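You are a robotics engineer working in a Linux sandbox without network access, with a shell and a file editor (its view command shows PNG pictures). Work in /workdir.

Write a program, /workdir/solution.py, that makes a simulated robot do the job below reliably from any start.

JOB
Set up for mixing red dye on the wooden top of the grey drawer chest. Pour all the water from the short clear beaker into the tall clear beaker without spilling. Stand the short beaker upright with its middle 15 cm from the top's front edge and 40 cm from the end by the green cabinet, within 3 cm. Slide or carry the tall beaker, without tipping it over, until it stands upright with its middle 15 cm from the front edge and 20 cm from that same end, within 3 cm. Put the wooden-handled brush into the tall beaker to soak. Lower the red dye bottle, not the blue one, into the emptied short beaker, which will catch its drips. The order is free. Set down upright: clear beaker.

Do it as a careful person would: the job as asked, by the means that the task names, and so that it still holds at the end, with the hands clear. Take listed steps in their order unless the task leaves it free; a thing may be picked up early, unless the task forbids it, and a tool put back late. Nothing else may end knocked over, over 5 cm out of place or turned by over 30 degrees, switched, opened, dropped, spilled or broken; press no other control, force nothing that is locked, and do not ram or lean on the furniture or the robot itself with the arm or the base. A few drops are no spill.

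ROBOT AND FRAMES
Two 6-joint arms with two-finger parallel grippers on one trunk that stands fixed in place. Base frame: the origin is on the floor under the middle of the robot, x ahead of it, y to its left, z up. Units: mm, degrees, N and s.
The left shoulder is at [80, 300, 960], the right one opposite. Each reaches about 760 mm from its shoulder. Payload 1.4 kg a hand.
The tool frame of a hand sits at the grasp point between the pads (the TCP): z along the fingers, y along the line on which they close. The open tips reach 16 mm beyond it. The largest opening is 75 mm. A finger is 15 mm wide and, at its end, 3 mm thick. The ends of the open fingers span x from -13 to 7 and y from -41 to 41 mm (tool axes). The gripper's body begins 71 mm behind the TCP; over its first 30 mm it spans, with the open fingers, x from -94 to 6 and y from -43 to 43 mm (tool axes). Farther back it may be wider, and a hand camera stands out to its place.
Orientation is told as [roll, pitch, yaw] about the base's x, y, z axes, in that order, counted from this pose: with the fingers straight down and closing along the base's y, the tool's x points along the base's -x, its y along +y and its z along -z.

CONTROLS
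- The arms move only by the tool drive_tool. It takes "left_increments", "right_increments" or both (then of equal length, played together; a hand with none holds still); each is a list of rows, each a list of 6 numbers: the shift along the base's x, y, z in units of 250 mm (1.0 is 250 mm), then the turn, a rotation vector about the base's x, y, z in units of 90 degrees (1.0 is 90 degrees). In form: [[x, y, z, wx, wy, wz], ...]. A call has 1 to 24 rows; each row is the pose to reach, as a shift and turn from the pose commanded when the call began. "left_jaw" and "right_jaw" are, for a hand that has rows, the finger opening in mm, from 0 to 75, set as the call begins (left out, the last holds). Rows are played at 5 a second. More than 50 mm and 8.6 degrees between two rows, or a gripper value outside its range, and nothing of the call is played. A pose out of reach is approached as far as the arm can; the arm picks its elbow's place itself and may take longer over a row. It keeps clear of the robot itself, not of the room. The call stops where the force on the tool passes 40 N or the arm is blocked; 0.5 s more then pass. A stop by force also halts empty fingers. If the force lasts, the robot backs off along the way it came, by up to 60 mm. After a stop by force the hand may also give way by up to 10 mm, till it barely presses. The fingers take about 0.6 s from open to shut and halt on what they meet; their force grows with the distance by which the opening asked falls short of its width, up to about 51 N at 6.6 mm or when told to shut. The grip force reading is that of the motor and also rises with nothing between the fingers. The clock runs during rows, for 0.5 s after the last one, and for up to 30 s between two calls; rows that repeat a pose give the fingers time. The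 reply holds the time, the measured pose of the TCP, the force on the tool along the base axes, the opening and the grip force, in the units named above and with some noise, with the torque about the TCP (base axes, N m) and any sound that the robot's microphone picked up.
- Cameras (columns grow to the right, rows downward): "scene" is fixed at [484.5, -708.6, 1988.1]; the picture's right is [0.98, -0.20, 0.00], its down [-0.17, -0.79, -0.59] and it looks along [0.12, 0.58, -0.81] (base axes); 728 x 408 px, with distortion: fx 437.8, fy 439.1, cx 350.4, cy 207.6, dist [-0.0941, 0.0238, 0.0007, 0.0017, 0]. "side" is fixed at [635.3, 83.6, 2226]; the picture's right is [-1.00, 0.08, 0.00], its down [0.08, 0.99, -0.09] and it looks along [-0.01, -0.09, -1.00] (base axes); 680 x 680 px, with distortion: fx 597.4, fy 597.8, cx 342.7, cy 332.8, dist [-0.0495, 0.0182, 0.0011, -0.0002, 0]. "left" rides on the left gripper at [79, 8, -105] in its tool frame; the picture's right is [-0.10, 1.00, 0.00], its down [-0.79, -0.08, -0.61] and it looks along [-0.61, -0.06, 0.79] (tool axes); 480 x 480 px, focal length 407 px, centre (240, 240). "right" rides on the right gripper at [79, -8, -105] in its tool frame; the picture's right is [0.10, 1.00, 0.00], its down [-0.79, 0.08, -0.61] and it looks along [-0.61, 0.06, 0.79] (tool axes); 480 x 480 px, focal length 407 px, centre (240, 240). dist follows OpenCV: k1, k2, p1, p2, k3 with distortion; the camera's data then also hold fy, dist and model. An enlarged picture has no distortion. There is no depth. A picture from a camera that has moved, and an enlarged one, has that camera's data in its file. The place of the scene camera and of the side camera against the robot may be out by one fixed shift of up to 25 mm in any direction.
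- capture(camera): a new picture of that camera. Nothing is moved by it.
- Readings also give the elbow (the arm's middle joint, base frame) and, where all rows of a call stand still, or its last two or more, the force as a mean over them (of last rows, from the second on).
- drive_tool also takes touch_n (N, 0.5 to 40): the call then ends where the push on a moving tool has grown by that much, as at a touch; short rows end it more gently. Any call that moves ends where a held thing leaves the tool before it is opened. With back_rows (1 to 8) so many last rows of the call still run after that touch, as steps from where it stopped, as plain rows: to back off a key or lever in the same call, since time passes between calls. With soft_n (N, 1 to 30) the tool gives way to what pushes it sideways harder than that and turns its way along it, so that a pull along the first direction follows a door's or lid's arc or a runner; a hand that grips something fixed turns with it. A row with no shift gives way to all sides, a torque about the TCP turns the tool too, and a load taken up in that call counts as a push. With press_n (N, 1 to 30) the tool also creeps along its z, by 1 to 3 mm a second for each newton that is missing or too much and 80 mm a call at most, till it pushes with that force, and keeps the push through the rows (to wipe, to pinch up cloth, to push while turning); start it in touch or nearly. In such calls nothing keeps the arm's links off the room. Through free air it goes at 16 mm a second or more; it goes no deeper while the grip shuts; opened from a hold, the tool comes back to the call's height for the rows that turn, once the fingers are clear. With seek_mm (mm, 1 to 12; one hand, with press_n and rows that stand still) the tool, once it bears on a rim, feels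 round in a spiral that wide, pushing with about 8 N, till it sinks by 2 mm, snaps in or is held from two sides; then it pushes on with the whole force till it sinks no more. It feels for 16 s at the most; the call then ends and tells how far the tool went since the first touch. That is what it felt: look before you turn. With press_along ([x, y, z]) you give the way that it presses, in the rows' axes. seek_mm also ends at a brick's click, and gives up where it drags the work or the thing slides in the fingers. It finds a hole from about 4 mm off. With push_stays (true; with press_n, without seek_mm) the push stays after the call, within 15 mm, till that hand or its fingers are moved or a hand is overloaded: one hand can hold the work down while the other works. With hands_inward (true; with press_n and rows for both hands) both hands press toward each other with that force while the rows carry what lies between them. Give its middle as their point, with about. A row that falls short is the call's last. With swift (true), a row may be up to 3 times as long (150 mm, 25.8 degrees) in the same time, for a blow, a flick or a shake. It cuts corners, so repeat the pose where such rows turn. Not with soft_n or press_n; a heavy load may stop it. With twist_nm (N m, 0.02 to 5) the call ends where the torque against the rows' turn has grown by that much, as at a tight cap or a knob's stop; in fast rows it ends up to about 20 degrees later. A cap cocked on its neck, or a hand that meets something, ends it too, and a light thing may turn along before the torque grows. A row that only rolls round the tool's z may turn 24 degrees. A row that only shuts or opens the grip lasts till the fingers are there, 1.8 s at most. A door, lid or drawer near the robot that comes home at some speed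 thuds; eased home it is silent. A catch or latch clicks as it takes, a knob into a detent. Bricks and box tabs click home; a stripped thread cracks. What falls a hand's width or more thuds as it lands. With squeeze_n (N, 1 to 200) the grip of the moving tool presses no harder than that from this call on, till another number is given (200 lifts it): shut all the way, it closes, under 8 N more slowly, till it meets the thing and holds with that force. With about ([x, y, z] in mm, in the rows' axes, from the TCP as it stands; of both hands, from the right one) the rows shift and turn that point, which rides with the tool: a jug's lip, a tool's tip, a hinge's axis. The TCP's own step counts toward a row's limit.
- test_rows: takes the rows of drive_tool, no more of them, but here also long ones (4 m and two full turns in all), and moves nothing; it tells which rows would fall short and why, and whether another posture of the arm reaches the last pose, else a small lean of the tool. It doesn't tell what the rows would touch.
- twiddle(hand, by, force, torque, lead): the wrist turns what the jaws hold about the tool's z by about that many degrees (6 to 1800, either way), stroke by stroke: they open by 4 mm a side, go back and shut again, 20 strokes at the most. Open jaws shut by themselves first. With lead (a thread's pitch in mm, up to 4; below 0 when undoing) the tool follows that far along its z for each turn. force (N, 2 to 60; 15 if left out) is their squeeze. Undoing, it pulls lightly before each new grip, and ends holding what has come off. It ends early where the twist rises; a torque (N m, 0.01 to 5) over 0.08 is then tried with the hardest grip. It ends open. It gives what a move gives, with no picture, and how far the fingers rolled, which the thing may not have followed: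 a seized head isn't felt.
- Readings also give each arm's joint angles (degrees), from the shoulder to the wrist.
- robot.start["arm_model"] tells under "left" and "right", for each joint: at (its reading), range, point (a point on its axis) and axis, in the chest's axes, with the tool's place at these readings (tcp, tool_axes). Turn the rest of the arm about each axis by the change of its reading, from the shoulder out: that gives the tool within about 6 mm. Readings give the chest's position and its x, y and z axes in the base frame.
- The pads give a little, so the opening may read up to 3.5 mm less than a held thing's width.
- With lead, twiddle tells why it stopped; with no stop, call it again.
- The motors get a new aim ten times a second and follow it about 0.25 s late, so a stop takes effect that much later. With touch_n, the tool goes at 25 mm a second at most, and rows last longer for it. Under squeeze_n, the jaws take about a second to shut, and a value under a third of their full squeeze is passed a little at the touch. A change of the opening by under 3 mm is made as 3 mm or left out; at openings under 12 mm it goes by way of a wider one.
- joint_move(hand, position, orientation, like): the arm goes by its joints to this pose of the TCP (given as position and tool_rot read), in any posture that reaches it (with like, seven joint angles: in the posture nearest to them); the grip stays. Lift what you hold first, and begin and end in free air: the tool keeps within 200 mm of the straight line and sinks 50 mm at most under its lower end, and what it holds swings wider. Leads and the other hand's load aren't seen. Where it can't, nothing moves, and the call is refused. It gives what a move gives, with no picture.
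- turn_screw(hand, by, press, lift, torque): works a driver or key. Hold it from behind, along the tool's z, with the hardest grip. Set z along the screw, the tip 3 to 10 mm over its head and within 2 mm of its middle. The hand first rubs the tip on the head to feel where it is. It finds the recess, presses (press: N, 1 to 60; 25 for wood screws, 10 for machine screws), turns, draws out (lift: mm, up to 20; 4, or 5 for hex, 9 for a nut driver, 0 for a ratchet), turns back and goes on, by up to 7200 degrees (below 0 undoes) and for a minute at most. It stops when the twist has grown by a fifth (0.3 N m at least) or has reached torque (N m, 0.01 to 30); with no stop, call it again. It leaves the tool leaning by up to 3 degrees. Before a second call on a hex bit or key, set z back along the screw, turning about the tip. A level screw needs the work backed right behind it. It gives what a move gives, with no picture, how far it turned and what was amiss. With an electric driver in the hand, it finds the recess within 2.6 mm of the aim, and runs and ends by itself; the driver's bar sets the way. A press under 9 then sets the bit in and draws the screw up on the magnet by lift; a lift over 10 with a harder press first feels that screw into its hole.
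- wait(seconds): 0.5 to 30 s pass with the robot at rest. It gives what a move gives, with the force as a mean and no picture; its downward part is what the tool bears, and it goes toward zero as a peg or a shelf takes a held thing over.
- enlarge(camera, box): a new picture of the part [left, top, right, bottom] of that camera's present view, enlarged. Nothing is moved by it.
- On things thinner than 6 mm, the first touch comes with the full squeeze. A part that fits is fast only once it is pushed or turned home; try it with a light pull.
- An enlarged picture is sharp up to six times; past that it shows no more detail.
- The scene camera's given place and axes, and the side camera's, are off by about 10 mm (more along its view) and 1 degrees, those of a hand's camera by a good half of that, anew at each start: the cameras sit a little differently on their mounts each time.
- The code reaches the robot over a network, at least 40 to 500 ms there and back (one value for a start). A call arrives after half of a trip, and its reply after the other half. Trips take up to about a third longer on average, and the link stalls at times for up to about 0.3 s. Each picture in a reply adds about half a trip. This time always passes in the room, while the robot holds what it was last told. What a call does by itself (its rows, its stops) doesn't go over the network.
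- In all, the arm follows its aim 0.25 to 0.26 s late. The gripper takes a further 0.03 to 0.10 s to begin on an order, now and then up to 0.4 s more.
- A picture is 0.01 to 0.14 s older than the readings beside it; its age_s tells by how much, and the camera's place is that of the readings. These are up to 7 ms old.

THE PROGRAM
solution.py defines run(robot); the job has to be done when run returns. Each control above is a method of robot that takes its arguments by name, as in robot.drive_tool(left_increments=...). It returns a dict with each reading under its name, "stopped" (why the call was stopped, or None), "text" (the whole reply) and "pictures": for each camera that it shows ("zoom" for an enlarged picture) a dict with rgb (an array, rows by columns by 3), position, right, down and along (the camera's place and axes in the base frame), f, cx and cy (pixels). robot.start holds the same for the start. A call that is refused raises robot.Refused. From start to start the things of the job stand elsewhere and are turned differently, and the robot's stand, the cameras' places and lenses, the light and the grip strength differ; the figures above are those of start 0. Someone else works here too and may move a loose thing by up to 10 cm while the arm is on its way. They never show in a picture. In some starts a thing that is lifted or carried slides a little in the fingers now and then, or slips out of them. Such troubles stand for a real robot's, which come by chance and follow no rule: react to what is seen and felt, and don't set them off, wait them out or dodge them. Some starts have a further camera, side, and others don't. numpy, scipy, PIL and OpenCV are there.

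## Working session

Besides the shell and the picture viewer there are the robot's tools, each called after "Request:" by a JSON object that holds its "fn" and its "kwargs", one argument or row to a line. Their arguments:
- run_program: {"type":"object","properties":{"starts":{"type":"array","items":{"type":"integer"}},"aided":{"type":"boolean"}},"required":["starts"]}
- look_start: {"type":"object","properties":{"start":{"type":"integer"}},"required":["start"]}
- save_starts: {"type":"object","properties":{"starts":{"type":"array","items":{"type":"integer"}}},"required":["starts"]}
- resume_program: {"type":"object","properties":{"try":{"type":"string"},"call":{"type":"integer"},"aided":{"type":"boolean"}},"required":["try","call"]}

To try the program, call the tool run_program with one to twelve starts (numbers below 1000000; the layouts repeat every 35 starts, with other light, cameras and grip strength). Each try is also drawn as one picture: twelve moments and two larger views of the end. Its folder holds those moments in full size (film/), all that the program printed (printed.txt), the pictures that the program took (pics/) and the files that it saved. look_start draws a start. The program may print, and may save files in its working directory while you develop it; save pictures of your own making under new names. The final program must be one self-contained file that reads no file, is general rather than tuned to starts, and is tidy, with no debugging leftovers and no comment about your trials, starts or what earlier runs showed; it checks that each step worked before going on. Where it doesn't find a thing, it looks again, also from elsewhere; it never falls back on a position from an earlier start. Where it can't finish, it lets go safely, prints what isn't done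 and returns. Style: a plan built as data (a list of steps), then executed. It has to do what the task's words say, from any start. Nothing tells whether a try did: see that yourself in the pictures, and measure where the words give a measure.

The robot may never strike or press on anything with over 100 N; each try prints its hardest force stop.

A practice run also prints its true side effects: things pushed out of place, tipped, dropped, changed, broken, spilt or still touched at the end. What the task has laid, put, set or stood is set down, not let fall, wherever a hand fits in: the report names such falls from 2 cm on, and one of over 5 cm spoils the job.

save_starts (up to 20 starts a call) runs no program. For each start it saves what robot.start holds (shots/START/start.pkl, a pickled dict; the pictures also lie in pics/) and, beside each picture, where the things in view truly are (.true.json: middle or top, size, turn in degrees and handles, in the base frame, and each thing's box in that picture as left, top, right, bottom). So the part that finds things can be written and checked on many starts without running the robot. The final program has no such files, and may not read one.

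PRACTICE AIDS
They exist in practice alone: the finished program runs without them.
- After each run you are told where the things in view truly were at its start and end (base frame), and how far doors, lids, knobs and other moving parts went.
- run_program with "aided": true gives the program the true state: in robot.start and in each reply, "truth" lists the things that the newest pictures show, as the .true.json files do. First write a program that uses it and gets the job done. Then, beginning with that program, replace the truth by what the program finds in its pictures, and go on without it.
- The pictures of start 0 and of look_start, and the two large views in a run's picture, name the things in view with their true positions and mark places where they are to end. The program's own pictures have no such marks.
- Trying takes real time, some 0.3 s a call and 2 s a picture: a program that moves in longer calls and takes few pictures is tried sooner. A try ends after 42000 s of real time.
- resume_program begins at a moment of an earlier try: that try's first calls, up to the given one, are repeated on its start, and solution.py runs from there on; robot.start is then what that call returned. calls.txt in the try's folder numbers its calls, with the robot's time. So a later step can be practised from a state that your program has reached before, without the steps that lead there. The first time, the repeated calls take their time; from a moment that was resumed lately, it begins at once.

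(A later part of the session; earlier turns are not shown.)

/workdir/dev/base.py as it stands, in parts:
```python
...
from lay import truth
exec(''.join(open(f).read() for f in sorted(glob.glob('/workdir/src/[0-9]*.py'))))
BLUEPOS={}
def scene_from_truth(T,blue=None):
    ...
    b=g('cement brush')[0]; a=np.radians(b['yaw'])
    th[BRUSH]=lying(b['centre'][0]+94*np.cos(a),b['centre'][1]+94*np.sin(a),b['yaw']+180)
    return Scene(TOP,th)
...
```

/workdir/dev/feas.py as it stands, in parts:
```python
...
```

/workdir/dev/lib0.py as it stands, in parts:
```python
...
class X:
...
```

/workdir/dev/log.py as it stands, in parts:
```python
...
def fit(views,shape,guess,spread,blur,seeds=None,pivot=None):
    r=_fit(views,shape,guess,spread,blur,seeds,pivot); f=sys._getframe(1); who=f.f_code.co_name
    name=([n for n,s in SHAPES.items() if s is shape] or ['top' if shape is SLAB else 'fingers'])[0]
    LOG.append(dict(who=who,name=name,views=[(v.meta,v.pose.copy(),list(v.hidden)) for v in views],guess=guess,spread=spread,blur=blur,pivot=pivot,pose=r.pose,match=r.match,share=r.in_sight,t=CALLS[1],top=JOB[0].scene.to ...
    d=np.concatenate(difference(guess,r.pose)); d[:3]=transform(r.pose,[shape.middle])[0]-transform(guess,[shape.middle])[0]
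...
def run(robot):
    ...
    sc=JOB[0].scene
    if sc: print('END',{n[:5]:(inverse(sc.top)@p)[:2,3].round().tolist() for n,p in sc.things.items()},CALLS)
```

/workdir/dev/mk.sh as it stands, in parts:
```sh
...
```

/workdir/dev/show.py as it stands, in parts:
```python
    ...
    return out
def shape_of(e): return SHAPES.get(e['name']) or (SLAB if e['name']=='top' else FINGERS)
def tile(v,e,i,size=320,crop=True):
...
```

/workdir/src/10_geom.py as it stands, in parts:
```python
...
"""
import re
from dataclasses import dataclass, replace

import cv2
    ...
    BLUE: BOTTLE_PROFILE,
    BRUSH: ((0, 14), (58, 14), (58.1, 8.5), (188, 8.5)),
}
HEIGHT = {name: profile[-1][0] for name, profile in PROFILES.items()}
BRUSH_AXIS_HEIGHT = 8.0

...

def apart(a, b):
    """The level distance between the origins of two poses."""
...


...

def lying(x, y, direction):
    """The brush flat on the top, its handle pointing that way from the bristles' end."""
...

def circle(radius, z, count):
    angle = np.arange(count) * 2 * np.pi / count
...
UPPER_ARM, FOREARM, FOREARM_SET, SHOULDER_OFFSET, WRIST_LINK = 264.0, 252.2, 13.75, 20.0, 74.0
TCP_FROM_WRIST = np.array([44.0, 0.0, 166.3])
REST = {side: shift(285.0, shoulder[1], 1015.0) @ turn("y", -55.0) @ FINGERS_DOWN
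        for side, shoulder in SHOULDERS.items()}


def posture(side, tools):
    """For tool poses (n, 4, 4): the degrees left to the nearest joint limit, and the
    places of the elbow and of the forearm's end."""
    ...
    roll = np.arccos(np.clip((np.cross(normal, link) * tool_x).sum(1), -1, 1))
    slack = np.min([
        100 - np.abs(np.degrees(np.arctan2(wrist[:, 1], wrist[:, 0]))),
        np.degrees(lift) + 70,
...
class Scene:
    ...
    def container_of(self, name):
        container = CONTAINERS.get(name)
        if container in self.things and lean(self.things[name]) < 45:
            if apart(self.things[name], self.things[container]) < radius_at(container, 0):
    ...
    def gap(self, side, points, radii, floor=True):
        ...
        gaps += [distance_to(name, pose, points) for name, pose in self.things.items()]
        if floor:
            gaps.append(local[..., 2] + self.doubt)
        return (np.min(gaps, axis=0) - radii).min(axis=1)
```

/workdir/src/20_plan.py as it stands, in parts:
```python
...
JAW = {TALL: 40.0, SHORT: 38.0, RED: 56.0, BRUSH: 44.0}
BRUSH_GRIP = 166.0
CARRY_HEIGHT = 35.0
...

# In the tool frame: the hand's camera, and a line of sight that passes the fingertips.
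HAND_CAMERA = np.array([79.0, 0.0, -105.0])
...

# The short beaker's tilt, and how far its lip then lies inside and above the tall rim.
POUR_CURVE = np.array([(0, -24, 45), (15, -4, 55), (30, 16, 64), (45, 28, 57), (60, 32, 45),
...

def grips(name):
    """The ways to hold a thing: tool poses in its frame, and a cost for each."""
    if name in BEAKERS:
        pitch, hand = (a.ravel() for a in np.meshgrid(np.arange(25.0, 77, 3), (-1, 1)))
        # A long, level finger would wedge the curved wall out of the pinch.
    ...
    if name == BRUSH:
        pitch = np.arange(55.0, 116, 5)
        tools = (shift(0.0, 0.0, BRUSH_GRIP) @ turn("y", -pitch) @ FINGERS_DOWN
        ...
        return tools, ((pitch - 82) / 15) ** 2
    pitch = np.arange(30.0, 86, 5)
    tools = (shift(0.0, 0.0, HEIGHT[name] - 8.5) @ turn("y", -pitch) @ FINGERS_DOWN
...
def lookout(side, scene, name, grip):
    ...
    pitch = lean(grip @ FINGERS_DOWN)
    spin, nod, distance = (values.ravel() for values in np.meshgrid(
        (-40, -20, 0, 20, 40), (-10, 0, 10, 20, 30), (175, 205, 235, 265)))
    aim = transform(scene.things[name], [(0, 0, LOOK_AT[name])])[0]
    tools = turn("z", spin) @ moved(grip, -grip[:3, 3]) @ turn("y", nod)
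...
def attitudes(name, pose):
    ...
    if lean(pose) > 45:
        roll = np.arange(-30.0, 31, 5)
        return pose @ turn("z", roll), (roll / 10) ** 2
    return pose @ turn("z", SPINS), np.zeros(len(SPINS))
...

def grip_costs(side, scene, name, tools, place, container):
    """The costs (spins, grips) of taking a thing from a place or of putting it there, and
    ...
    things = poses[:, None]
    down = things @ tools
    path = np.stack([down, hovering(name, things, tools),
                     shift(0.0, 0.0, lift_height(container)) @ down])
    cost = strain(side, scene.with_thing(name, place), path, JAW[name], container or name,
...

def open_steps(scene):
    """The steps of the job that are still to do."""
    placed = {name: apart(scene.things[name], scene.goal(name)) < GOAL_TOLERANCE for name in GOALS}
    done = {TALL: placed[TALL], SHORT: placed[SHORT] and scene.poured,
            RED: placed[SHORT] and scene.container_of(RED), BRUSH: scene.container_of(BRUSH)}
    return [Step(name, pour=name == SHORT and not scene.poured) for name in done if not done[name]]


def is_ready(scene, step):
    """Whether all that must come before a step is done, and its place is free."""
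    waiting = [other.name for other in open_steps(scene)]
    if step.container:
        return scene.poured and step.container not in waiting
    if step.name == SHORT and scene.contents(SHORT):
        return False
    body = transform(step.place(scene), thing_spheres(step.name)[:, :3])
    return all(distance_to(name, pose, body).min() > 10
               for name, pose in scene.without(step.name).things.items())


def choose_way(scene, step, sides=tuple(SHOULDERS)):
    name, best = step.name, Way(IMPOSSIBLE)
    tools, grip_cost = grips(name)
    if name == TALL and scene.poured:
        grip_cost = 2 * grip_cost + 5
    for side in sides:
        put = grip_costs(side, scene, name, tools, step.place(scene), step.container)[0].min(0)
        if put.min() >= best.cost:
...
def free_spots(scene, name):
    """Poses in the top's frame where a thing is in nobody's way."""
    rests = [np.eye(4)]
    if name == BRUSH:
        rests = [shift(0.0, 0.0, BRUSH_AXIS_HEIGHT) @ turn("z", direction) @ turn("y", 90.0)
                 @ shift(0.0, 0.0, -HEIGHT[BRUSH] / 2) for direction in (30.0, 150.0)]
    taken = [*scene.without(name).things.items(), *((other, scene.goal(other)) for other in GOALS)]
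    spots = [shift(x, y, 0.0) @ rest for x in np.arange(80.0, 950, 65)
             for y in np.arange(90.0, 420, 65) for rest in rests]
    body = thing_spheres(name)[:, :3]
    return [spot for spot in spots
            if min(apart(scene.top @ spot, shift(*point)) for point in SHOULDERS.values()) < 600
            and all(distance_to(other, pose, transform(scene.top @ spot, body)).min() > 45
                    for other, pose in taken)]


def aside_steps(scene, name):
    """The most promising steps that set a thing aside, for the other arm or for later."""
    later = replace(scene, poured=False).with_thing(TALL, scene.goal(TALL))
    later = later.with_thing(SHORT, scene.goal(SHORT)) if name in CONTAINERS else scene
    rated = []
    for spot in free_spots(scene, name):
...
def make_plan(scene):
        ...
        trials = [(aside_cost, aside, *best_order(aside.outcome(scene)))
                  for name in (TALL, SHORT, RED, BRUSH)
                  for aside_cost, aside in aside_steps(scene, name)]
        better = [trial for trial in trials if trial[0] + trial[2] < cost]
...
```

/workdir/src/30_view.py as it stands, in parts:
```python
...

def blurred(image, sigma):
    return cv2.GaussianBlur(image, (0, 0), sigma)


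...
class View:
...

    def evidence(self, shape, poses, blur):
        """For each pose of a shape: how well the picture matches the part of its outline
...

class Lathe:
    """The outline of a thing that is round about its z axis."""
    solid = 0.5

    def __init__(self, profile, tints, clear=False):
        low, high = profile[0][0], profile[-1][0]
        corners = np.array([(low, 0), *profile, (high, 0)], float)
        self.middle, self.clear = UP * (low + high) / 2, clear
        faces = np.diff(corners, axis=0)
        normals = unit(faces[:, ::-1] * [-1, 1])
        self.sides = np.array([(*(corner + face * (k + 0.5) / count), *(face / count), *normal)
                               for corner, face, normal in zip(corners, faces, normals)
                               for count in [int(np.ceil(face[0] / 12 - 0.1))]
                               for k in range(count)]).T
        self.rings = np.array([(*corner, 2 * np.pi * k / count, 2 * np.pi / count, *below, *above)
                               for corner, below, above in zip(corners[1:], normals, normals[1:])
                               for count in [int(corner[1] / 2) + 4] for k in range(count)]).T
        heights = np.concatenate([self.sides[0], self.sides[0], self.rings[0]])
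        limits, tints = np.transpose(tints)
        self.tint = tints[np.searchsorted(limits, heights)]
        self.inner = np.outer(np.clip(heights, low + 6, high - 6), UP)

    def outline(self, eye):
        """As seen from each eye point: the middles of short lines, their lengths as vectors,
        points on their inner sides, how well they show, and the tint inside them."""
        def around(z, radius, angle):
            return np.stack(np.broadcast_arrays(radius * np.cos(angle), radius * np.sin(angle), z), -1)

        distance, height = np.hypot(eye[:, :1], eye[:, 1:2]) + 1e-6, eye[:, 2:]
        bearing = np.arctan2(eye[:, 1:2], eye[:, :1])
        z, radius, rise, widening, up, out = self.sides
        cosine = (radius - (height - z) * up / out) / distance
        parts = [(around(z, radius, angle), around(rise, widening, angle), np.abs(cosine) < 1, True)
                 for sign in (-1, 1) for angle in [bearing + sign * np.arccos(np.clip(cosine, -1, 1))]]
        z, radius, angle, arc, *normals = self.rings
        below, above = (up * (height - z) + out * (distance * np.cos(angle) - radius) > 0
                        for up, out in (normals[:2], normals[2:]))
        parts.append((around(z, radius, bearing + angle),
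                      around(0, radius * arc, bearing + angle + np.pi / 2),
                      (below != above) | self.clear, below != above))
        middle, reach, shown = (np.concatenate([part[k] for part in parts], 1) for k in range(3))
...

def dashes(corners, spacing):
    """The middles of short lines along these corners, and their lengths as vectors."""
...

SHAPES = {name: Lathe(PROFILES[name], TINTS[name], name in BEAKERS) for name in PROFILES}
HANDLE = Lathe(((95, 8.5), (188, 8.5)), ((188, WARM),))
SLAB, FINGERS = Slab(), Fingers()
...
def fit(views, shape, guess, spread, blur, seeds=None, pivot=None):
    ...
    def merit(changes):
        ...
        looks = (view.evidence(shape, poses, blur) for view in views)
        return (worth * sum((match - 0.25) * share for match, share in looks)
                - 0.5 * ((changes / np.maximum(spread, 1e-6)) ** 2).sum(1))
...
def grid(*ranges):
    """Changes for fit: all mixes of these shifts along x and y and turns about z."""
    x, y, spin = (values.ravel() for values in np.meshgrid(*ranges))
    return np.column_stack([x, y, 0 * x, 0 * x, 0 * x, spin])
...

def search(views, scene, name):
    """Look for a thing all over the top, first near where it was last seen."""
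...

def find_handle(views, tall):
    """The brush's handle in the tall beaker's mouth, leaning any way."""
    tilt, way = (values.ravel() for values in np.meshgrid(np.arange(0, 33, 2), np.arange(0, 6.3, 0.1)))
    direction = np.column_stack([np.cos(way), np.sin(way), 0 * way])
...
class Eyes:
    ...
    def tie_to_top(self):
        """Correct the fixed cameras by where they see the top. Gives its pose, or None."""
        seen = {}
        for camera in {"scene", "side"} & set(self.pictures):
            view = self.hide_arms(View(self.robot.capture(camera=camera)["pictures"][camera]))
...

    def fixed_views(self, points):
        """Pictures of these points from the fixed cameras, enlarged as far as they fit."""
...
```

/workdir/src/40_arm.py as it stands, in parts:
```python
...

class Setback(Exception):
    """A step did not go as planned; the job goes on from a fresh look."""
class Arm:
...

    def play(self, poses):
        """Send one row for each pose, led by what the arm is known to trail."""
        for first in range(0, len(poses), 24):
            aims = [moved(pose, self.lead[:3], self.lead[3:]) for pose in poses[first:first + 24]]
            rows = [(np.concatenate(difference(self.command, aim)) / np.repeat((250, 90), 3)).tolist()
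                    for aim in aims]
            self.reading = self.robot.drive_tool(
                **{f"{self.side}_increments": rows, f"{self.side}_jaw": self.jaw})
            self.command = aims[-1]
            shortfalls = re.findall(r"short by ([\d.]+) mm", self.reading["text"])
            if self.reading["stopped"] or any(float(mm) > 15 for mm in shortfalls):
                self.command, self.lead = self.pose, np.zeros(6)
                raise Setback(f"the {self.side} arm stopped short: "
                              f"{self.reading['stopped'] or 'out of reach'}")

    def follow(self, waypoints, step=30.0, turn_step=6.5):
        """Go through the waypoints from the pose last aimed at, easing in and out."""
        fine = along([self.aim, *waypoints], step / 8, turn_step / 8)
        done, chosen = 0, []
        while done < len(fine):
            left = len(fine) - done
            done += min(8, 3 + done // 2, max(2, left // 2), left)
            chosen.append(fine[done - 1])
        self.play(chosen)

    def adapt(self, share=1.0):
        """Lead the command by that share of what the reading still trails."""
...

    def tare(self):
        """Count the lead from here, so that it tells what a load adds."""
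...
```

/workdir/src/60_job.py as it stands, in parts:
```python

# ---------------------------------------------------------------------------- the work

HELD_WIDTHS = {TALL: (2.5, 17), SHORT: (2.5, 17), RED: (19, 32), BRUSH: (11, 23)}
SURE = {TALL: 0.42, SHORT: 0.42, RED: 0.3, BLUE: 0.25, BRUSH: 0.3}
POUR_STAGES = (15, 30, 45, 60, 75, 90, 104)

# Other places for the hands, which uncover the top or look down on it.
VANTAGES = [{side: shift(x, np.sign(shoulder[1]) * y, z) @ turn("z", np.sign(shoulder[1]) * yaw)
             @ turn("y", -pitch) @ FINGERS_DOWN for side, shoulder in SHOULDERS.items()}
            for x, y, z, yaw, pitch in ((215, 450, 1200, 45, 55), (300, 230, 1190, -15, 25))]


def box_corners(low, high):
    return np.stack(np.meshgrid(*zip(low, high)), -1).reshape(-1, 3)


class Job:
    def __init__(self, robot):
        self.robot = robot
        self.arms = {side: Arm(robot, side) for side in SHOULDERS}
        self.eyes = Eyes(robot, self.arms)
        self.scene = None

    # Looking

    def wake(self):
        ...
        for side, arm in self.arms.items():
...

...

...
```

```bash
cd /workdir; python3 - <<'E'
def sub(p,old,new):
    s=open(p).read(); assert s.count(old)==1,(p,old,s.count(old)); open(p,'w').write(s.replace(old,new))
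def span(p,a,b,new):
    s=open(p).read(); i=s.index(a); j=s.index(b,i) if b else len(s); open(p,'w').write(s[:i]+new+s[j:])
open('dev/ed.py','w').write('''def sub(p,old,new):
    s=open(p).read(); assert s.count(old)==1,(p,old,s.count(old)); open(p,'w').write(s.replace(old,new))
def span(p,a,b,new):
    s=open(p).read(); i=s.index(a); j=s.index(b,i) if b else len(s); open(p,'w').write(s[:i]+new+s[j:])
G,P,R,V,A,J=['/workdir/src/'+n+'.py' for n in('10_geom','20_plan','25_route','30_view','40_arm','60_job')]
''')
G,P,R,V,A,J=['/workdir/src/'+n+'.py' for n in('10_geom','20_plan','25_route','30_view','40_arm','60_job')]
sub(G,'1015.0) @ turn("y", -55.0)','1020.0) @ turn("y", -50.0)')
sub(G,'''TCP_FROM_WRIST = np.array([44.0, 0.0, 166.3])
''','''TCP_FROM_WRIST = np.array([44.0, 0.0, 166.3])

# In the tool frame: the hand's camera, and a line of sight that passes the fingertips.
HAND_CAMERA = np.array([79.0, 0.0, -105.0])
HAND_SIGHT = np.array([-0.39, 0.0, 0.92])

''')
span(P,"# In the tool frame: the hand's camera","# The short beaker's tilt","")
sub(G,'''    slack = np.min([
''','''    camera = transform(tools, [HAND_CAMERA])[:, 0] - SHOULDERS[side]
    slack = np.min([
        np.linalg.norm(np.maximum(camera, (-np.inf, -np.inf, 0)), axis=1) - 105,
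''')
sub(G,"import re\n","import re\nfrom copy import copy\n")
sub(G,'''        if floor:
            gaps''','''        if self.contents(TALL):  # the handle may lean out over any part of the rim
            gaps.append(distance_to(TALL, moved(self.things[TALL], 30 * UP), points))
        if floor:
            gaps''')
sub(G,'''        if container in self.things and lean(self.things[name]) < 45:''','''        if {name, container} <= set(self.things) and lean(self.things[name]) < 45:''')
span(G,"def lying(","def circle(",'''def lying(name, x, y, direction):
    """A thing flat on the top, its axis pointing that way from its foot."""
    return (shift(x, y, TOP_HEIGHT + LYING_AXIS_HEIGHT[name]) @ turn("z", direction)
            @ turn("y", 90.0))


''')
sub(G,"BRUSH_AXIS_HEIGHT = 8.0","LYING_AXIS_HEIGHT = {BRUSH: 8.0, RED: 25.5}")

# planning
sub(P,"BRUSH_GRIP = 166.0","BRUSH_GRIP = 165.0")
sub(P,'''        roll = np.arange(-30.0, 31, 5)
        return pose @ turn("z", roll), (roll / 10) ** 2''','''        roll = np.arange(-20.0, 21, 5)
        return pose @ turn("z", roll), (roll / 7) ** 2''')
sub(P,'''    for side in sides:
        put =''','''    if step.container:  # fingers that slope up to their tips would come to lie on the rim
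        grip_cost = grip_cost + IMPOSSIBLE * (tools[:, 2, 2] > 0.1)
    for side in sides:
        put =''')
span(P,"def open_steps","def choose_way",'''def open_steps(scene):
    """The steps of the job that are still to do."""
    placed = {name: name in scene.things
              and apart(scene.things[name], scene.goal(name)) < GOAL_TOLERANCE for name in GOALS}
    done = {TALL: placed[TALL], SHORT: placed[SHORT] and scene.poured,
            RED: placed[SHORT] and scene.container_of(RED), BRUSH: scene.container_of(BRUSH)}
    return [Step(name, pour=name == SHORT and not scene.poured) for name in done if not done[name]]


def is_ready(scene, step):
    """Whether all that must come before a step is done, and its place is free."""
    if step.name not in scene.things or step.pour and TALL not in scene.things:
        return False
    if step.container:
        return scene.poured and step.container not in [other.name for other in open_steps(scene)]
    if step.name == SHORT and scene.contents(SHORT):
        return False
    body = transform(step.place(scene), thing_spheres(step.name)[:, :3])
    return all(distance_to(name, pose, body).min() > 10
               for name, pose in scene.without(step.name).things.items())


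''')
span(P,"    rests = [np.eye(4)]","def aside_steps",'''    rests = [np.eye(4)]
    if name == BRUSH:
        rests = [moved(lying(name, 0.0, 0.0, direction), -TOP_HEIGHT * UP)
                 @ shift(0.0, 0.0, -HEIGHT[name] / 2) for direction in (25.0, 155.0)]
    taken = [*scene.without(name).things.items(), *((other, scene.goal(other)) for other in GOALS)]
    spots = [shift(x, y, 0.0) @ rest for x in np.arange(85.0, 950, 65)
             for y in np.arange(90.0, 420, 65) for rest in rests]
    body = thing_spheres(name)[:, :3]
    return [spot for spot in spots if transform(spot, body)[:, :2].min() > 30
            and min(apart(scene.top @ spot, shift(*point)) for point in SHOULDERS.values()) < 600
            and all(distance_to(other, pose, transform(scene.top @ spot, body)).min() > 45
                    for other, pose in taken)]


''')
sub(P,'''    later = replace(scene, poured=False).with_thing(TALL, scene.goal(TALL))
    later = later.with_thing(SHORT, scene.goal(SHORT)) if name in CONTAINERS else scene
''','''    later = scene
    if name in CONTAINERS:
        later = scene.with_thing(TALL, scene.goal(TALL)).with_thing(SHORT, scene.goal(SHORT))
''')
sub(P,"for name in (TALL, SHORT, RED, BRUSH)\n","for name in JAW if name in scene.things\n")

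# seeing
span(V,"class Lathe:","def dashes(",'''class Lathe:
    """The outline of a thing that is round about its z axis, or that much flatter along x."""
    solid = 0.5

    def __init__(self, profile, tints, clear=False, flatness=1.0):
        low, high = profile[0][0], profile[-1][0]
        corners = np.array([(low, 0), *profile, (high, 0)], float)
        self.middle, self.clear, self.scale = UP * (low + high) / 2, clear, (flatness, 1, 1)
        faces = np.diff(corners, axis=0)
        normals = unit(faces[:, ::-1] * [-1, 1])
        self.sides = np.array([(*(corner + face * (k + 0.5) / count), *(face / count), *normal)
                               for corner, face, normal in zip(corners, faces, normals)
                               for count in [int(np.ceil(face[0] / 12 - 0.1))]
                               for k in range(count)]).T
        self.rings = np.array([(*corner, 2 * np.pi * k / count, 2 * np.pi / count, *below, *above)
                               for corner, below, above in zip(corners[1:], normals, normals[1:])
                               for count in [int(corner[1] / 2) + 4] for k in range(count)]).T
        heights = np.concatenate([self.sides[0], self.sides[0], self.rings[0]])
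        limits, tints = np.transpose(tints)
        self.tint = tints[np.searchsorted(limits, heights)]
        self.inner = np.outer(np.clip(heights, low + 6, high - 6), UP)

    @staticmethod
    def around(z, radius, angle):
        return np.stack(np.broadcast_arrays(radius * np.cos(angle), radius * np.sin(angle), z), -1)

    def outline(self, eye):
        """As seen from each eye point: the middles of short lines, their lengths as vectors,
        points on their inner sides, how well they show, and the tint inside them."""
        x, y, height = (eye / self.scale).T[..., None]
        distance, bearing = np.hypot(x, y) + 1e-6, np.arctan2(y, x)
        z, radius, rise, widening, up, out = self.sides
        cosine = (radius - (height - z) * up / out) / distance
        grazing = np.arccos(np.clip(cosine, -1, 1))
        parts = [(self.around(z, radius, angle), self.around(rise, widening, angle),
                  np.abs(cosine) < 1, True) for angle in (bearing - grazing, bearing + grazing)]
        z, radius, angle, arc, *normals = self.rings
        below, above = (up * (height - z) + out * (distance * np.cos(angle) - radius) > 0
                        for up, out in (normals[:2], normals[2:]))
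        parts.append((self.around(z, radius, bearing + angle),
                      self.around(0, radius * arc, bearing + angle + np.pi / 2),
                      (below != above) | self.clear, below != above))
        middle, reach, shown = (np.concatenate([part[k] for part in parts], 1) for k in range(3))
        outer = np.concatenate([np.broadcast_to(part[3], part[2].shape) for part in parts], 1)
        return (middle * self.scale, reach * self.scale, self.inner,
                shown * np.where(self.tint == PLAIN, 0.4, 1.0), np.where(outer, self.tint, PLAIN))


class Brush:
    """The outline of a flat head on a round handle."""
    solid = Lathe.solid
    middle = UP * HEIGHT[BRUSH] / 2
    parts = (Lathe(PROFILES[BRUSH][:2], TINTS[BRUSH], flatness=0.5),
             Lathe(PROFILES[BRUSH][2:], TINTS[BRUSH]))

    def outline(self, eye):
        pairs = zip(*(part.outline(eye) for part in self.parts))
        return [np.concatenate(pair, axis) for pair, axis in zip(pairs, (1, 1, 0, 1, 1))]


''')
sub(G,"(58.1, 8.5), (188, 8.5)),","(58.1, 8.5), (183, 8.5), (188, 4)),")
sub(V,'''SHAPES = {name: Lathe(PROFILES[name], TINTS[name], name in BEAKERS) for name in PROFILES}
''','''SHAPES = {name: Brush() if name == BRUSH else Lathe(PROFILES[name], TINTS[name], name in BEAKERS)
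          for name in PROFILES}
''')
sub(V,"(match - 0.25) * share","(match - 0.2) * share")
sub(V,'''    def evidence(self''','''    def without(self, things):
        """This view with these things blanked out, so that nothing else is taken for them."""
        view = copy(self)
        view.cover = self.cover.copy()
        for name, pose in things.items():
            pixels, depths = self.pixels(transform(pose, thing_spheres(name)[:, :3]))
            if depths.min() > 30:
                hull = cv2.convexHull(pixels.round().astype(np.int32))
                cv2.fillConvexPoly(view.cover, hull, 0)
                cv2.polylines(view.cover, [hull], True, 0, int(7 * self.f / depths.mean()) + 1)
        return view

    def evidence(self''')
span(V,"def search(","def find_handle",'''def search(views, scene, name, upright):
    """Look for a thing all over the top, but rather near where it was last seen."""
    spots = transform(scene.top, grid(np.arange(-40, TOP_SIZE[0], 12),
                                      np.arange(-40, TOP_SIZE[1], 12), [0])[:, :3])
    x, y, _ = scene.things.get(name, scene.top)[:3, 3]
    guess, spins = standing(x, y), np.zeros(len(spots))
    if not upright:
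        tint, to_middle = MARKS[name]
        marked = sum(view.sample(view.level(2)[1], view.pixels(spots + 12 * UP)[0], tint)
                     for view in views)
        guess, spins = lying(name, x, y, 0.0), np.tile(np.arange(-180.0, 180, 6), 60)
        spots = (np.repeat(spots[np.argsort(-marked)[:60]], 60, axis=0)
                 + to_middle * turn("z", spins)[:, :3, 0])
    middle = transform(guess, [SHAPES[name].middle])[0]
    seeds = np.column_stack([(spots - middle)[:, :2], np.zeros((len(spots), 3)), spins])
    far = 250.0 if name in scene.things else 5000.0
    return fit(views, SHAPES[name], guess, (far, far, 0, 0, 0, 0 if upright else 1000), 6.0, seeds)


''')
sub(V,'''

def blurred(''','''
# The coloured part by which a lying thing is spotted: its tint, and its way to the middle.
MARKS = {BRUSH: (YELLOW, 77.0), RED: (REDDISH, -25.0)}


def blurred(''')
span(V,"        seen = {}\n","    def fixed_views",'''        sightings = []
        for camera in sorted({"scene", "side"} & set(self.pictures)):
            view = self.hide_arms(View(self.robot.capture(camera=camera)["pictures"][camera]))
            top = find_top(view)
            if top.match > 0.62 and top.in_sight > 0.45:
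                sightings.append((top.match, camera, top.pose, levelling(view, top.pose) @ top.pose))
        if not sightings:
            return None
        *_, surest = max(sightings)
        agreeing = [sighting for sighting in sightings if apart(sighting[3], surest) < 80]
        mean = np.mean([level for *_, level in agreeing], axis=0)
        top = standing(*mean[:2, 3]) @ turn("z", heading(mean[:, 0]))
        self.corrections = {camera: top @ inverse(pose) for _, camera, pose, _ in agreeing}
        return top

''')

# arm
span(A,"    def play(","    def follow(",'''    def play(self, poses):
        """Send one row for each pose, led by what the arm is known to trail."""
        poses, shortfalls = list(poses), 0
        while poses:
            aims = [moved(pose, self.lead[:3], self.lead[3:]) for pose in poses[:24]]
            rows = [(np.concatenate(difference(self.command, aim)) / ROW_UNITS).tolist()
                    for aim in aims]
            self.reading = self.robot.drive_tool(
                **{f"{self.side}_increments": rows, f"{self.side}_jaw": self.jaw})
            if self.reading["stopped"]:
                self.command, self.lead = self.pose, np.zeros(6)
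                raise Setback(self.reading["stopped"])
            short = re.search(r"out of reach.*?row (\\d+).*?by ([\\d.]+) mm", self.reading["text"])
            self.command, poses = aims[-1], poses[int(short[1]) if short else 24:]
            if short:  # such a row ends the call, with the command at the nearest pose in reach
                self.command = moved(self.pose, self.lead[:3], self.lead[3:])
                shortfalls += 1
                if float(short[2]) > 20 or shortfalls > 8:
                    raise Setback(f"a pose is out of the {self.side} arm's reach")
                if poses:
                    poses[:1] = between(self.aim, poses[0], 45.0, 8.0)

''')
span(A,"    def adapt(","    def tare(",'''    def settle(self, tolerance=2.0, most=45.0, rounds=4):
        """Lead the command further, by no more than `most`, till the reading lies at the aim."""
        before = self.lead
        for _ in range(rounds):
            offset, spin = difference(self.pose, self.aim)
            if np.linalg.norm(offset) < tolerance and np.linalg.norm(spin) < 1.5:
                return
            more = self.lead - before + np.concatenate([limited(offset, 35.0), limited(spin, 7.0)])
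            more = np.concatenate([limited(more[:3], most), limited(more[3:], most / 5)])
            aim, self.lead = self.aim, before + more
            self.play([aim] * 2)
        if np.linalg.norm(difference(self.pose, self.aim)[0]) > 16:
            raise Setback(f"the {self.side} hand does not get to its aim")

    def go(self, target, step, tolerance=2.0, most=45.0):
        self.follow([target], step)
        self.settle(tolerance, most)

''')
sub(A,'''class Setback''','''ROW_UNITS = np.repeat((250.0, 90.0), 3)


class Setback''')
E
cd dev; export OMP_NUM_THREADS=1 OPENBLAS_NUM_THREADS=1; (python3 feas.py "range(0,35,2)" > /tmp/a.txt &  python3 feas.py "range(1,35,2)" > /tmp/b.txt; wait); sort -n /tmp/a.txt /tmp/b.txt
```

```text
 0   0s | tal l 70°  28 | sho l 43°  13 | red l 55°  12 | bru l 90°  12 
 1   2s | tal[540  90] r 73°  32 | tal l 49°  14 | sho l 55°  18 | red l 60°  12 | bru l 80°  14 
 2   5s | tal[540  90] r 52°  15 | tal l 43°  12 | sho l 49°  14 | red l 50°  14 | bru l 90°  15 
 3   6s | bru[755  50] r 95°  13 | tal r 61°  20 | sho r 58°  19 | red l 70°  13 | bru r 80°  13 
 4   0s | tal l 64°  23 | sho l 49°  14 | red l 55°  12 | bru l 95°  13 
 5   4s | tal r 67°  25 | sho l 58°  19 | red l 75°  14 OPEN
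 6   0s | tal l 61°  20 | sho l 49°  14 | red l 70°  15 | bru l 90°  13 
 7   5s | tal[540 155] r 64°  25 | tal l 70°  29 | sho l 61°  20 | red l 70°  20 OPEN
 8   4s | tal[605  90] r 58°  18 | sho l 58°  21 | red l 55°  12 | tal l 49°  21 | bru l 95°  17 
 9   6s | bru[ 64 245] l 115°  21 | tal l 76°  46 | sho l 40°  13 | red l 60°  12 | bru l 95°  22 
10   5s | tal[540  90] r 46°  13 | sho l 52°  15 | red l 85°  17 | tal l 43°  18 | bru l 90°  14 
11   0s | tal l 70°  31 | sho l 43°  13 | red l 80°  16 | bru l 90°  17 
12   3s | tal l 76°  43 | sho l 58°  19 | red l 60°  12 | bru l 80°  12 
13   5s | red[605  90] l 50°  12 | tal l 58°  19 | sho l 52°  16 | red l 50°  12 | bru l 95°  20 
14   0s | tal l 55°  17 | sho l 46°  13 | red l 60°  13 | bru l 85°  15 
15   0s | tal l 40°  12 | sho l 43°  13 | red l 75°  14 | bru l 80°  12 
16   0s | tal l 67°  25 | sho l 43°  26 | red r 60°  14 | bru l 95°  18 
17   0s | tal l 70°  29 | sho l 49°  14 | red l 55°  12 | bru l 95°  28 
18   5s | tal r 76°  35 | sho l 58°  19 | red l 65°  13 | bru r 95°  43 
19   0s | tal r 46°  13 | sho r 55°  17 | red r 70°  13 | bru r 95°  30 
20   1s | tal l 76°  55 | sho l 49°  15 | red l 65°  13 | bru l 70°  17 
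21   0s | tal r 61°  20 | sho r 46°  13 | red r 70°  13 | bru r 85°  13 
22   0s | tal r 55°  17 | sho r 64°  23 | red l 70°  13 | bru r 80°  21 
23   4s | red[ 85 285] l 55°  12 | tal l 76°  35 | sho l 52°  15 | red l 55°  12 | bru l 95°  18 
24   0s | tal r 70°  28 | sho l 49°  15 | red l 65°  13 | bru l 95°  14 
25   0s | tal r 52°  15 | sho r 61°  21 | red l 60°  12 | bru l 60°  22 
26   4s | bru[755  50] l 100°  21 | tal l 76°  35 | sho l 58°  18 | red l 60°  12 | bru l 80°  17 
27   6s | sho r 52°  15 | red l 65°  13 | tal r 70°  50 | bru l 75°  13 
28   6s | bru[755  50] r 110°  17 | tal l 76°  36 | sho l 49°  14 | red l 55°  12 | bru l 75°  20 
29   5s | bru[755  50] r 115°  17 | tal r 64°  23 | sho r 73°  32 | red l 65°  13 | bru r 95°  13 
30   6s | tal[540  90] r 49°  14 | sho l 55°  17 | red l 50°  12 | tal l 46°  19 | bru l 95°  19 
31   0s | tal l 70°  29 | sho l 52°  16 | red l 50°  12 | bru l 90°  12 
32   0s | tal l 64°  23 | sho l 49°  14 | red l 80°  19 | bru l 95°  17 
33   0s | tal l 73°  33 | sho l 49°  14 | bru l 80°  12 | red l 80°  24 
34   0s | tal l 70°  30 | sho l 46°  14 | red l 55°  12 | bru l 95°  20 
```

```bash
cd /workdir/dev; python3 - <<'E'
from ed import *
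span(P,"    if step.container:  # fingers that slope","    for side in sides:","")
sub(P,"BRUSH_GRIP = 165.0","BRUSH_GRIP = 167.0")
sub(P,'''def grip_costs(''','''def seat(container):
    """Where a thing is let go, from the middle of its place. The brush goes by the tall
    beaker's wall, so that the fingers stay clear of the rim."""
    return shift(-22.0, 0.0, 7.0) if container == TALL else np.eye(4)


def grip_costs(''')
sub(P,'''    down = things @ tools
    path = np.stack([down, hovering(name, things, tools),
                     shift(0.0, 0.0, lift_height(container)) @ down])''','''    seated = things @ seat(container)
    path = np.stack([seated @ tools, hovering(name, seated, tools),
                     shift(0.0, 0.0, lift_height(container)) @ things @ tools])''')
sub('/workdir/dev/base.py',"lying(b['centre'][0]","lying(BRUSH,b['centre'][0]")
E
export OMP_NUM_THREADS=1 OPENBLAS_NUM_THREADS=1; (python3 feas.py "[3,5,7,9,17,18,19]" > /tmp/a.txt &  python3 feas.py "[22,25,26,28,29,13]" > /tmp/b.txt; wait); sort -n /tmp/a.txt /tmp/b.txt; python3 - <<'E'
from base import *
S=pickle.load(open('/workdir/dev/scenes.pkl','rb'))
for s in (3,5,7,9,26,28,29):
    top,th=S[s]; b=th[BRUSH]; g=transform(b,[(0,0,167)])[0]; print(s,g.round(),'in top',transform(inverse(top),[g])[0].round(),'heading',round(heading(b[:,2])))
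E
```

```text
 3   0s | tal r 61°  20 | sho r 58°  19 | red l 70°  13 | bru r 110°  17 
 5   4s | tal r 67°  25 | sho l 58°  19 | red l 75°  14 OPEN
 7   5s | tal[540 155] r 64°  25 | tal l 70°  29 | sho l 61°  20 | red l 70°  20 | bru l 110°  24 
 9   6s | bru[ 64 245] l 115°  21 | tal l 76°  46 | sho l 40°  13 | red l 60°  12 | bru l 100°  22 
13   5s | red[605  90] l 50°  12 | tal l 58°  19 | sho l 52°  16 | red l 50°  12 | bru l 105°  20 
17   0s | tal l 70°  29 | sho l 49°  14 | red l 55°  12 | bru l 105°  27 
18   0s | tal r 76°  35 | sho l 58°  19 | red l 65°  13 | bru r 105°  16 
19   0s | tal r 46°  13 | sho r 55°  17 | red r 70°  13 | bru r 105°  28 
22   0s | tal r 55°  17 | sho r 64°  23 | red l 70°  13 | bru r 80°  20 
25   0s | tal r 52°  15 | sho r 61°  21 | red l 60°  12 | bru l 70°  21 
26   4s | tal[670  90] r 58°  18 | tal l 46°  13 | sho l 58°  18 | red l 60°  12 | bru l 110°  21 
28   0s | tal l 76°  36 | sho l 49°  14 | red l 55°  12 | bru r 110°  17 
29   5s | tal r 64°  23 | sho r 73°  33 | red l 65°  13 | bru r 110°  23 
3 [ 424. -214.  928.] in top [503.  99.   8.] heading 61
5 [510.  74. 928.] in top [284. 143.   8.] heading 17
7 [474. -63. 928.] in top [479.  59.   8.] heading -84
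9 [548. 342. 928.] in top [507. 166.   8.] heading 85
26 [481.  64. 928.] in top [514. 126.   8.] heading 25
28 [480. -53. 928.] in top [529. 155.   8.] heading -13
29 [437.  50. 928.] in top [289.  74.   8.] heading 81
```

```bash
cd /workdir/dev; python3 - <<'E'
from ed import *
sub(P,'''def grips(name):
    """The ways to hold a thing: tool poses in its frame, and a cost for each."""
''','''def grips(name, container):
    """The ways to hold a thing that goes into this container, or into none: tool poses in
    its frame, and a cost for each."""
''')
span(P,"        pitch = np.arange(55.0, 116, 5)","    pitch = np.arange(30.0, 86, 5)",'''        pitch, height, flip = mixes(np.arange(55, 116, 5), [BRUSH_GRIP], [0])
        if not container:
            pitch, height, flip = mixes((60, 75, 90, 105, 120), (80, 115, 150), (0, 180))
        tools = (shift(0.0, 0.0, height) @ turn("y", -pitch) @ FINGERS_DOWN
                 @ shift(0.0, 0.0, -7.0) @ turn("z", flip))
        return tools, ((pitch - 82) / 15) ** 2
''')
sub(P,"tools, grip_cost = grips(name)","tools, grip_cost = grips(name, step.container)")
sub(P,"pitch, hand = (a.ravel() for a in np.meshgrid(np.arange(25.0, 77, 3), (-1, 1)))","pitch, hand = mixes(np.arange(25, 77, 3), (-1, 1))")
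span(P,"    spin, nod, distance = (values","    aim = transform",'''    spin, nod, distance = mixes(range(-40, 41, 20), range(-10, 31, 10), range(175, 266, 30))
''')
sub(V,"x, y, spin = (values.ravel() for values in np.meshgrid(*ranges))","x, y, spin = mixes(*ranges)")
sub(V,"(values.ravel() for values in np.meshgrid(np.arange(0, 33, 2), np.arange(0, 6.3, 0.1)))","mixes(range(0, 33, 2), np.radians(range(0, 360, 6)))")
sub(G,'''def circle(''','''def mixes(*ranges):
    """All mixes of one value from each range, as one row for each range."""
    return np.reshape(np.meshgrid(*ranges), (len(ranges), -1)).astype(float)


def circle(''')
open(J,'w').write('''

# ---------------------------------------------------------------------------- the work

ATTEMPTS = 14
HELD_WIDTHS = {TALL: (2.5, 17), SHORT: (2.5, 17), RED: (19, 32), BRUSH: (11, 23)}
POUR_STAGES = (15, 30, 45, 60, 75, 90, 104)

# The match from which a thing counts as seen: from afar, and by the hand that takes it.
SURE = {TALL: 0.47, SHORT: 0.47, RED: 0.35, BLUE: 0.32, BRUSH: 0.3}
SURE_NEAR = {TALL: 0.48, SHORT: 0.48, RED: 0.55, BRUSH: 0.35}
SURE_HANDLE = 0.42

# Other places for the hands, which uncover the top and look down on it.
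VANTAGES = [{side: shift(*shoulder) @ turn("z", np.sign(shoulder[1]) * yaw) @ shift(220, 0, 180)
             @ turn("y", -34.0) @ FINGERS_DOWN for side, shoulder in SHOULDERS.items()}
            for yaw in (45, 5, -35)]


class Job:
    def __init__(self, robot):
        self.robot = robot
        self.arms = {side: Arm(robot, side) for side in SHOULDERS}
        self.eyes = Eyes(robot, self.arms)
        self.scene = Scene(None, {}, doubt=20.0)

    # Looking

    def wake(self):
        """Raise the hands to rest, and learn how their cameras sit."""
        for side, arm in self.arms.items():
            arm.jaw, views = 75.0, []
            for pose in (moved(arm.aim, UP * max((REST[side] - arm.aim)[2, 3], 0)), REST[side]):
                arm.follow([pose])
                views.append(self.eyes.finger_view(arm))
            self.eyes.tie_to_fingers(arm, views)

    def views_of_top(self):
        corners = mixes((-50, TOP_SIZE[0]), (-60, TOP_SIZE[1]), (0, 160)).T
        return self.eyes.fixed_views(transform(self.scene.top, corners))

    def locate(self, views, name, others):
        """Where the views show a thing, apart from these other things; None if nowhere."""
        things = self.scene.things
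        if name == BRUSH and TALL in things and self.scene.poured:
            if find_handle(views, things[TALL]).match > SURE_HANDLE:
                return self.scene.goal(BRUSH)
        others = {other: things[other] for other in others if other != CONTAINERS.get(name)}
        views = [view.without(others) for view in views]
        for upright in {BRUSH: [False], RED: [True, False]}.get(name, [True]):
            sighting = search(views, self.scene, name, upright)
            stayed = name in things and apart(sighting.pose, things[name]) < 12
            if sighting.match > SURE[name] * (0.65 if stayed else 1) and sighting.in_sight > 0.25:
                return sighting.pose
        return None

    def survey(self, views, names):
        """Find these things, the plainest first. Gives the names of those not seen."""
        def plainness(name):
            return 0 if name == BRUSH else search(views, self.scene, name, True).match

        found, unseen = [name for name in self.scene.things if name not in names], []
        for name in sorted(names, key=plainness, reverse=True):
            pose = self.locate(views, name, found)
            if pose is None:
                unseen.append(name)
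            else:
                self.scene.things[name] = pose
                found.append(name)
        return unseen

    def take_stock(self):
        """Find the top and all things, with the hands at rest or, if need be, elsewhere."""
        unseen = list(PROFILES)
        for vantage in [{}, *VANTAGES]:
            for side, pose in vantage.items():
                self.arms[side].follow([pose])
            if self.scene.top is None:
                self.scene.top = self.eyes.tie_to_top()
            if self.scene.top is not None:
                unseen = self.survey(self.views_of_top(), unseen)
                for side in vantage:
                    if unseen:
                        unseen = self.survey([self.eyes.hand_view(self.arms[side])], unseen)
            if not set(unseen) - {BLUE}:
                break
        for side in vantage:
            self.arms[side].follow([VANTAGES[1][side], REST[side]])
        for name in set(unseen) - {BLUE}:
            print(f"The {name} is nowhere to be seen.")
            self.scene.things.pop(name, None)

    def confirm(self, views, load=None):
        """Check that what these views show of the things stands where it stood."""
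        for name, pose in self.scene.without(load).things.items():
            if self.scene.container_of(name):
                continue
            sighting = fit(views, SHAPES[name], pose, (5, 5, 0, 0, 0, 0), 3.0)
            if sighting.in_sight > 0.5:
                if sighting.match < 0.6 * SURE[name]:
                    raise Setback(f"the {name} is no longer where it stood")
                self.scene = self.scene.with_thing(name, sighting.pose)

    def realign(self, offset):
        """Shift all that the fixed cameras tell, so that it agrees with the arm at work."""
        change = shift(offset[0], offset[1], 0.0)
        self.eyes.shift_all(change)
        self.scene = replace(self.scene.shifted(change), doubt=0.0)
        return change

    def sight(self, arm, name, guess, spread):
        """A thing's pose as the hand's camera sees it, within about spread of the guess."""
        turns = np.full(3, 0.8 + spread / 12) * (1, 1, 3 if lean(guess) > 45 else 0)
        sighting = fit([self.eyes.hand_view(arm)], SHAPES[name], guess,
                       (spread, spread, min(spread, 7), *turns), 2 + spread / 4)
        if sighting.match < SURE_NEAR[name] or sighting.in_sight < 0.04:
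            raise Setback(f"the hand's camera does not see the {name} where it stood")
        return sighting.pose

    def check_hold(self, arm):
        """Check that the load is still held, and see how it now lies in the fingers."""
        name, held = arm.load
        if not HELD_WIDTHS[name][0] < arm.width < HELD_WIDTHS[name][1]:
            raise Setback(f"the {name} is not in the fingers")
        view = self.eyes.hand_view(arm)
        for spread in (5, 14):
            sighting = fit([view], SHAPES[name], arm.pose @ held, np.full(6, spread),
                           3 + spread / 3, pivot=arm.pose[:3, 3])
            if sighting.match > SURE_NEAR[name]:
                arm.load = name, inverse(arm.pose) @ untwisted(sighting.pose, arm.pose @ held)
                return

    def check_load(self, arm):
        """See with the fixed cameras where the load truly hangs among the other things."""
        self.check_hold(arm)
        name, held = arm.load
        pose = arm.pose @ held
        x, y, z = pose[:3, 3]
        views = self.eyes.fixed_views(
            mixes((x - 150, x + 150), (y - 150, y + 150), (TOP_HEIGHT, z + HEIGHT[name])).T)
        if not views:
            return
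        sighting = fit(views, SHAPES[name], pose, (9, 9, 3, 2, 2, 2), 4.0, pivot=arm.pose[:3, 3])
        seen = sighting.match > 0.8 * SURE[name] and sighting.in_sight > 0.3
        self.confirm([view.without({name: sighting.pose if seen else pose}) for view in views], name)
        if seen:
            hanging = untwisted(sighting.pose, pose)
            change = self.realign((arm.pose - hanging @ inverse(held))[:2, 3])
            arm.load = name, inverse(arm.pose) @ change @ hanging

    # Handling

    def travel(self, arm, target):
        name = arm.load[0] if arm.load else None
        way = route(arm.side, self.scene.without(name), arm.aim, target,
                    arm.width if name else arm.jaw, arm.load, upright=name in BEAKERS)
        if way is None:
            raise Setback(f"the {arm.side} arm finds no free way")
        arm.follow(way[1:], 18.0 if name else 30.0)

    def choose(self, step, sides):
        way = choose_way(self.scene, step, sides) if is_ready(self.scene, step) else Way(IMPOSSIBLE)
        if way.cost >= IMPOSSIBLE:
            raise Setback(f"no way to {step}")
        return way

    def pick(self, step):
        """Look at the thing, close in, grip and lift it. Gives the arm that holds it."""
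        name = step.name
        way = self.choose(step, SHOULDERS)
        arm, container = self.arms[way.side], self.scene.container_of(name)
        arm.jaw = JAW[name]
        self.travel(arm, lookout(arm.side, self.scene, name, way.source @ way.grip))
        self.confirm(self.views_of_top())
        seen = self.sight(arm, name, self.scene.things[name], 10 + self.scene.doubt / 2)
        aim = [(0, 0, LOOK_AT[name])]
        self.realign((transform(seen, aim) - transform(self.scene.things[name], aim))[0])
        way = self.choose(step, [arm.side])
        source = seen @ inverse(self.scene.things[name]) @ way.source
        self.travel(arm, hovering(name, source, way.grip))
        arm.settle()
        source = self.sight(arm, name, source, 4)
        arm.way_out = hovering(name, source, way.grip)
        arm.follow([arm.way_out, source @ way.grip], 8.0)
        arm.settle(most=12.0)
        arm.tare()
        arm.set_jaw(0.0)
        if not HELD_WIDTHS[name][0] < arm.width < HELD_WIDTHS[name][1]:
            raise Setback(f"the fingers missed the {name}")
        arm.load, arm.way_out = (name, inverse(way.grip)), None
        arm.go(moved(arm.aim, UP * lift_height(container)), 8.0, 4.0)
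        self.check_hold(arm)
        return arm

    def pour(self, arm):
        """Tilt the short beaker over the tall one, stage by stage, until it has run dry."""
        def tools(tilts):
            return (pouring(self.scene.things[TALL], facing, hand, np.array(tilts, float))
                    @ inverse(arm.load[1]))

        grip = inverse(arm.load[1])
        cost = pour_costs(arm.side, self.scene, grip[None])[:, 0]
        if cost.min() >= IMPOSSIBLE:
            raise Setback("no way to pour with this grip")
        facing, hand = SPINS[np.argmin(cost)], np.sign(grip[1, 3])
        self.travel(arm, tools(0))
        arm.settle(4.0)
        self.check_load(arm)
        reached = [0]
        try:
            for tilt in POUR_STAGES:
                arm.follow(tools([reached[-1], tilt]), 10.0, 4.0 if tilt <= 30 else 2.2)
                reached.append(tilt)
                arm.settle(3.0, rounds=1)
                if tilt in (30, 45, 90):
                    self.check_hold(arm)
            self.robot.wait(seconds=3)
            self.check_hold(arm)
            if lean(arm.pose @ arm.load[1]) < 94:
                raise Setback("the short beaker did not tilt far enough to run dry")
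            self.scene.poured = True
        finally:
            if arm.width > HELD_WIDTHS[SHORT][0]:
                arm.follow(tools(reached[::-1]), 18.0, 5.0)

    def put(self, arm, step):
        """Carry the load over its place, lower it, let go and back off."""
        def over(height, offset=np.eye(4)):
            place = shift(0.0, 0.0, height) @ step.place(self.scene)
            return place @ spin @ offset @ inverse(arm.load[1])

        name, container = step.name, step.container
        cost, poses = grip_costs(arm.side, self.scene, name, inverse(arm.load[1])[None],
                                 step.place(self.scene), container)
        if cost.min() >= IMPOSSIBLE:
            raise Setback(f"no way to {step} with this grip")
        spin = inverse(step.place(self.scene)) @ poses[np.argmin(cost)]
        clear = lift_height(container)
        self.travel(arm, over(clear + 10))
        arm.go(over(clear), 6.0, 3.0)
        self.check_load(arm)
        arm.go(over(clear - 4), 6.0)
        if container:
            arm.follow([over(clear - 45)], 6.0)
            if (arm.pose - arm.aim)[2, 3] > 20:
                arm.follow([over(clear + 10)], 8.0)
                raise Setback(f"the {name} met the rim of the {container}")
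        arm.go(over(10.0, seat(container)), 8.0, 3.0, most=12.0)
        arm.unload(over(-7.0, seat(container)))
        self.scene = self.scene.with_thing(name, step.place(self.scene))
        arm.way_out = hovering(name, arm.pose @ arm.load[1], inverse(arm.load[1]))
        self.let_go(arm, JAW[name])

    def let_go(self, arm, opening):
        arm.set_jaw(opening)
        way_out, arm.way_out, arm.load = arm.way_out, None, None
        arm.follow([way_out], 8.0)

    def park(self, arm):
        if np.linalg.norm((arm.aim - REST[arm.side])[:3, 3]) > 20:
            self.travel(arm, REST[arm.side])

    def perform(self, step):
        """Do one step of the plan and check that it worked."""
        arm = self.pick(step)
        if step.pour:
            self.pour(arm)
        self.put(arm, step)
        self.park(arm)
        self.take_stock()
        if step.aside is None and step.name in [other.name for other in open_steps(self.scene)]:
            raise Setback(f"the {step.name} did not end at its place")

    def set_down(self, arm):
        """Put the load on the nearest free spot that suits the grip."""
        name, held = arm.load
        steps = [Step(name, aside=spot) for spot in free_spots(self.scene, name)]
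        self.put(arm, min(steps, key=lambda step: (
            apart(step.place(self.scene), arm.pose @ held) / 10
            + grip_costs(arm.side, self.scene, name, inverse(held)[None],
                         step.place(self.scene), None)[0].min())))

    def get_ready(self):
        """Empty the hands safely, bring them to rest and see how things stand."""
        if self.scene.top is None:
            self.wake()
        for arm in self.arms.values():
            if arm.way_out is not None:
                self.let_go(arm, max(arm.jaw, 40.0))
            if arm.load and arm.width < HELD_WIDTHS[arm.load[0]][0]:
                name, fallen = arm.load[0], arm.pose @ arm.load[1]
                self.scene.things[name] = (lying(name, *fallen[:2, 3], heading(fallen[:, 2]))
                                           if name == BRUSH else standing(*fallen[:2, 3]))
                arm.load = None
                arm.follow([moved(arm.aim, 30 * UP - 15 * arm.aim[:3, 2])], 12.0)
            if arm.load:
                self.scene.things[arm.load[0]] = arm.pose @ arm.load[1]
            if arm.load or np.linalg.norm((arm.aim - REST[arm.side])[:3, 3]) > 20:
                self.survey(self.views_of_top(),
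                            [name for name in PROFILES if not arm.load or name != arm.load[0]])
            if arm.load:
                self.set_down(arm)
            self.park(arm)
        self.take_stock()


def run(robot):
    job = Job(robot)
    for attempts_left in range(ATTEMPTS, -1, -1):
        try:
            job.get_ready()
            plan = make_plan(job.scene) if attempts_left else []
            if plan:
                print("Plan:", "; ".join(map(str, plan)))
            for step in plan:
                job.perform(step)
            if not plan or not open_steps(job.scene):
                break
        except (Setback, robot.Refused) as setback:
            print("Setback:", setback)
    undone = open_steps(job.scene)
    print("Not done: " + "; ".join(map(str, undone)) if undone else "All is done.")
''')
sub(G,'''def apart(''','''def untwisted(pose, like):
    """A round thing's pose, spun about its own axis to agree best with another."""
    return pose @ turn("z", heading(pose[:3, :3].T @ like[:3, 0]))


def apart(''')
E
export OMP_NUM_THREADS=1 OPENBLAS_NUM_THREADS=1; (python3 feas.py "[5,7,17]" > /tmp/a.txt &  python3 feas.py "[9,19,29]" > /tmp/b.txt; wait); sort -n /tmp/a.txt /tmp/b.txt; ./mk.sh dev
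```

```text
 5   5s | bru[755  50] r 120°  18 | tal r 67°  25 | sho l 58°  19 | red l 75°  14 | bru r 100°  15 
 7   6s | tal[540 155] r 64°  25 | tal l 70°  29 | sho l 61°  20 | red l 70°  20 | bru l 110°  24 
 9   7s | bru[ 64 245] l 90°  16 | tal l 76°  46 | sho l 40°  13 | red l 60°  12 | bru l 100°  22 
17   0s | tal l 70°  29 | sho l 49°  14 | red l 55°  12 | bru l 105°  27 
19   0s | tal r 46°  13 | sho r 55°  17 | red r 70°  13 | bru r 105°  28 
29   6s | tal r 64°  23 | sho r 73°  33 | red l 65°  13 | bru r 110°  23 
```

```bash
cd /workdir/dev; python3 - <<'E'
from ed import *
L='/workdir/dev/log.py'
sub(L,"who=f.f_code.co_name\n","who=f.f_code.co_name\n    if who=='search' and f.f_back.f_code.co_name=='plainness': return r\n")
sub(L,"['top' if shape is SLAB else 'fingers']","['top' if shape is SLAB else 'handle' if shape is HANDLE else 'fingers']")
sub(L,"if sc: print","if sc.top is not None: print")
sub('/workdir/dev/show.py',"(SLAB if e['name']=='top' else FINGERS)","{'top':SLAB,'handle':HANDLE,'fingers':FINGERS}[e['name']]")
E
./mk.sh dev
```

```text
(no output)
```

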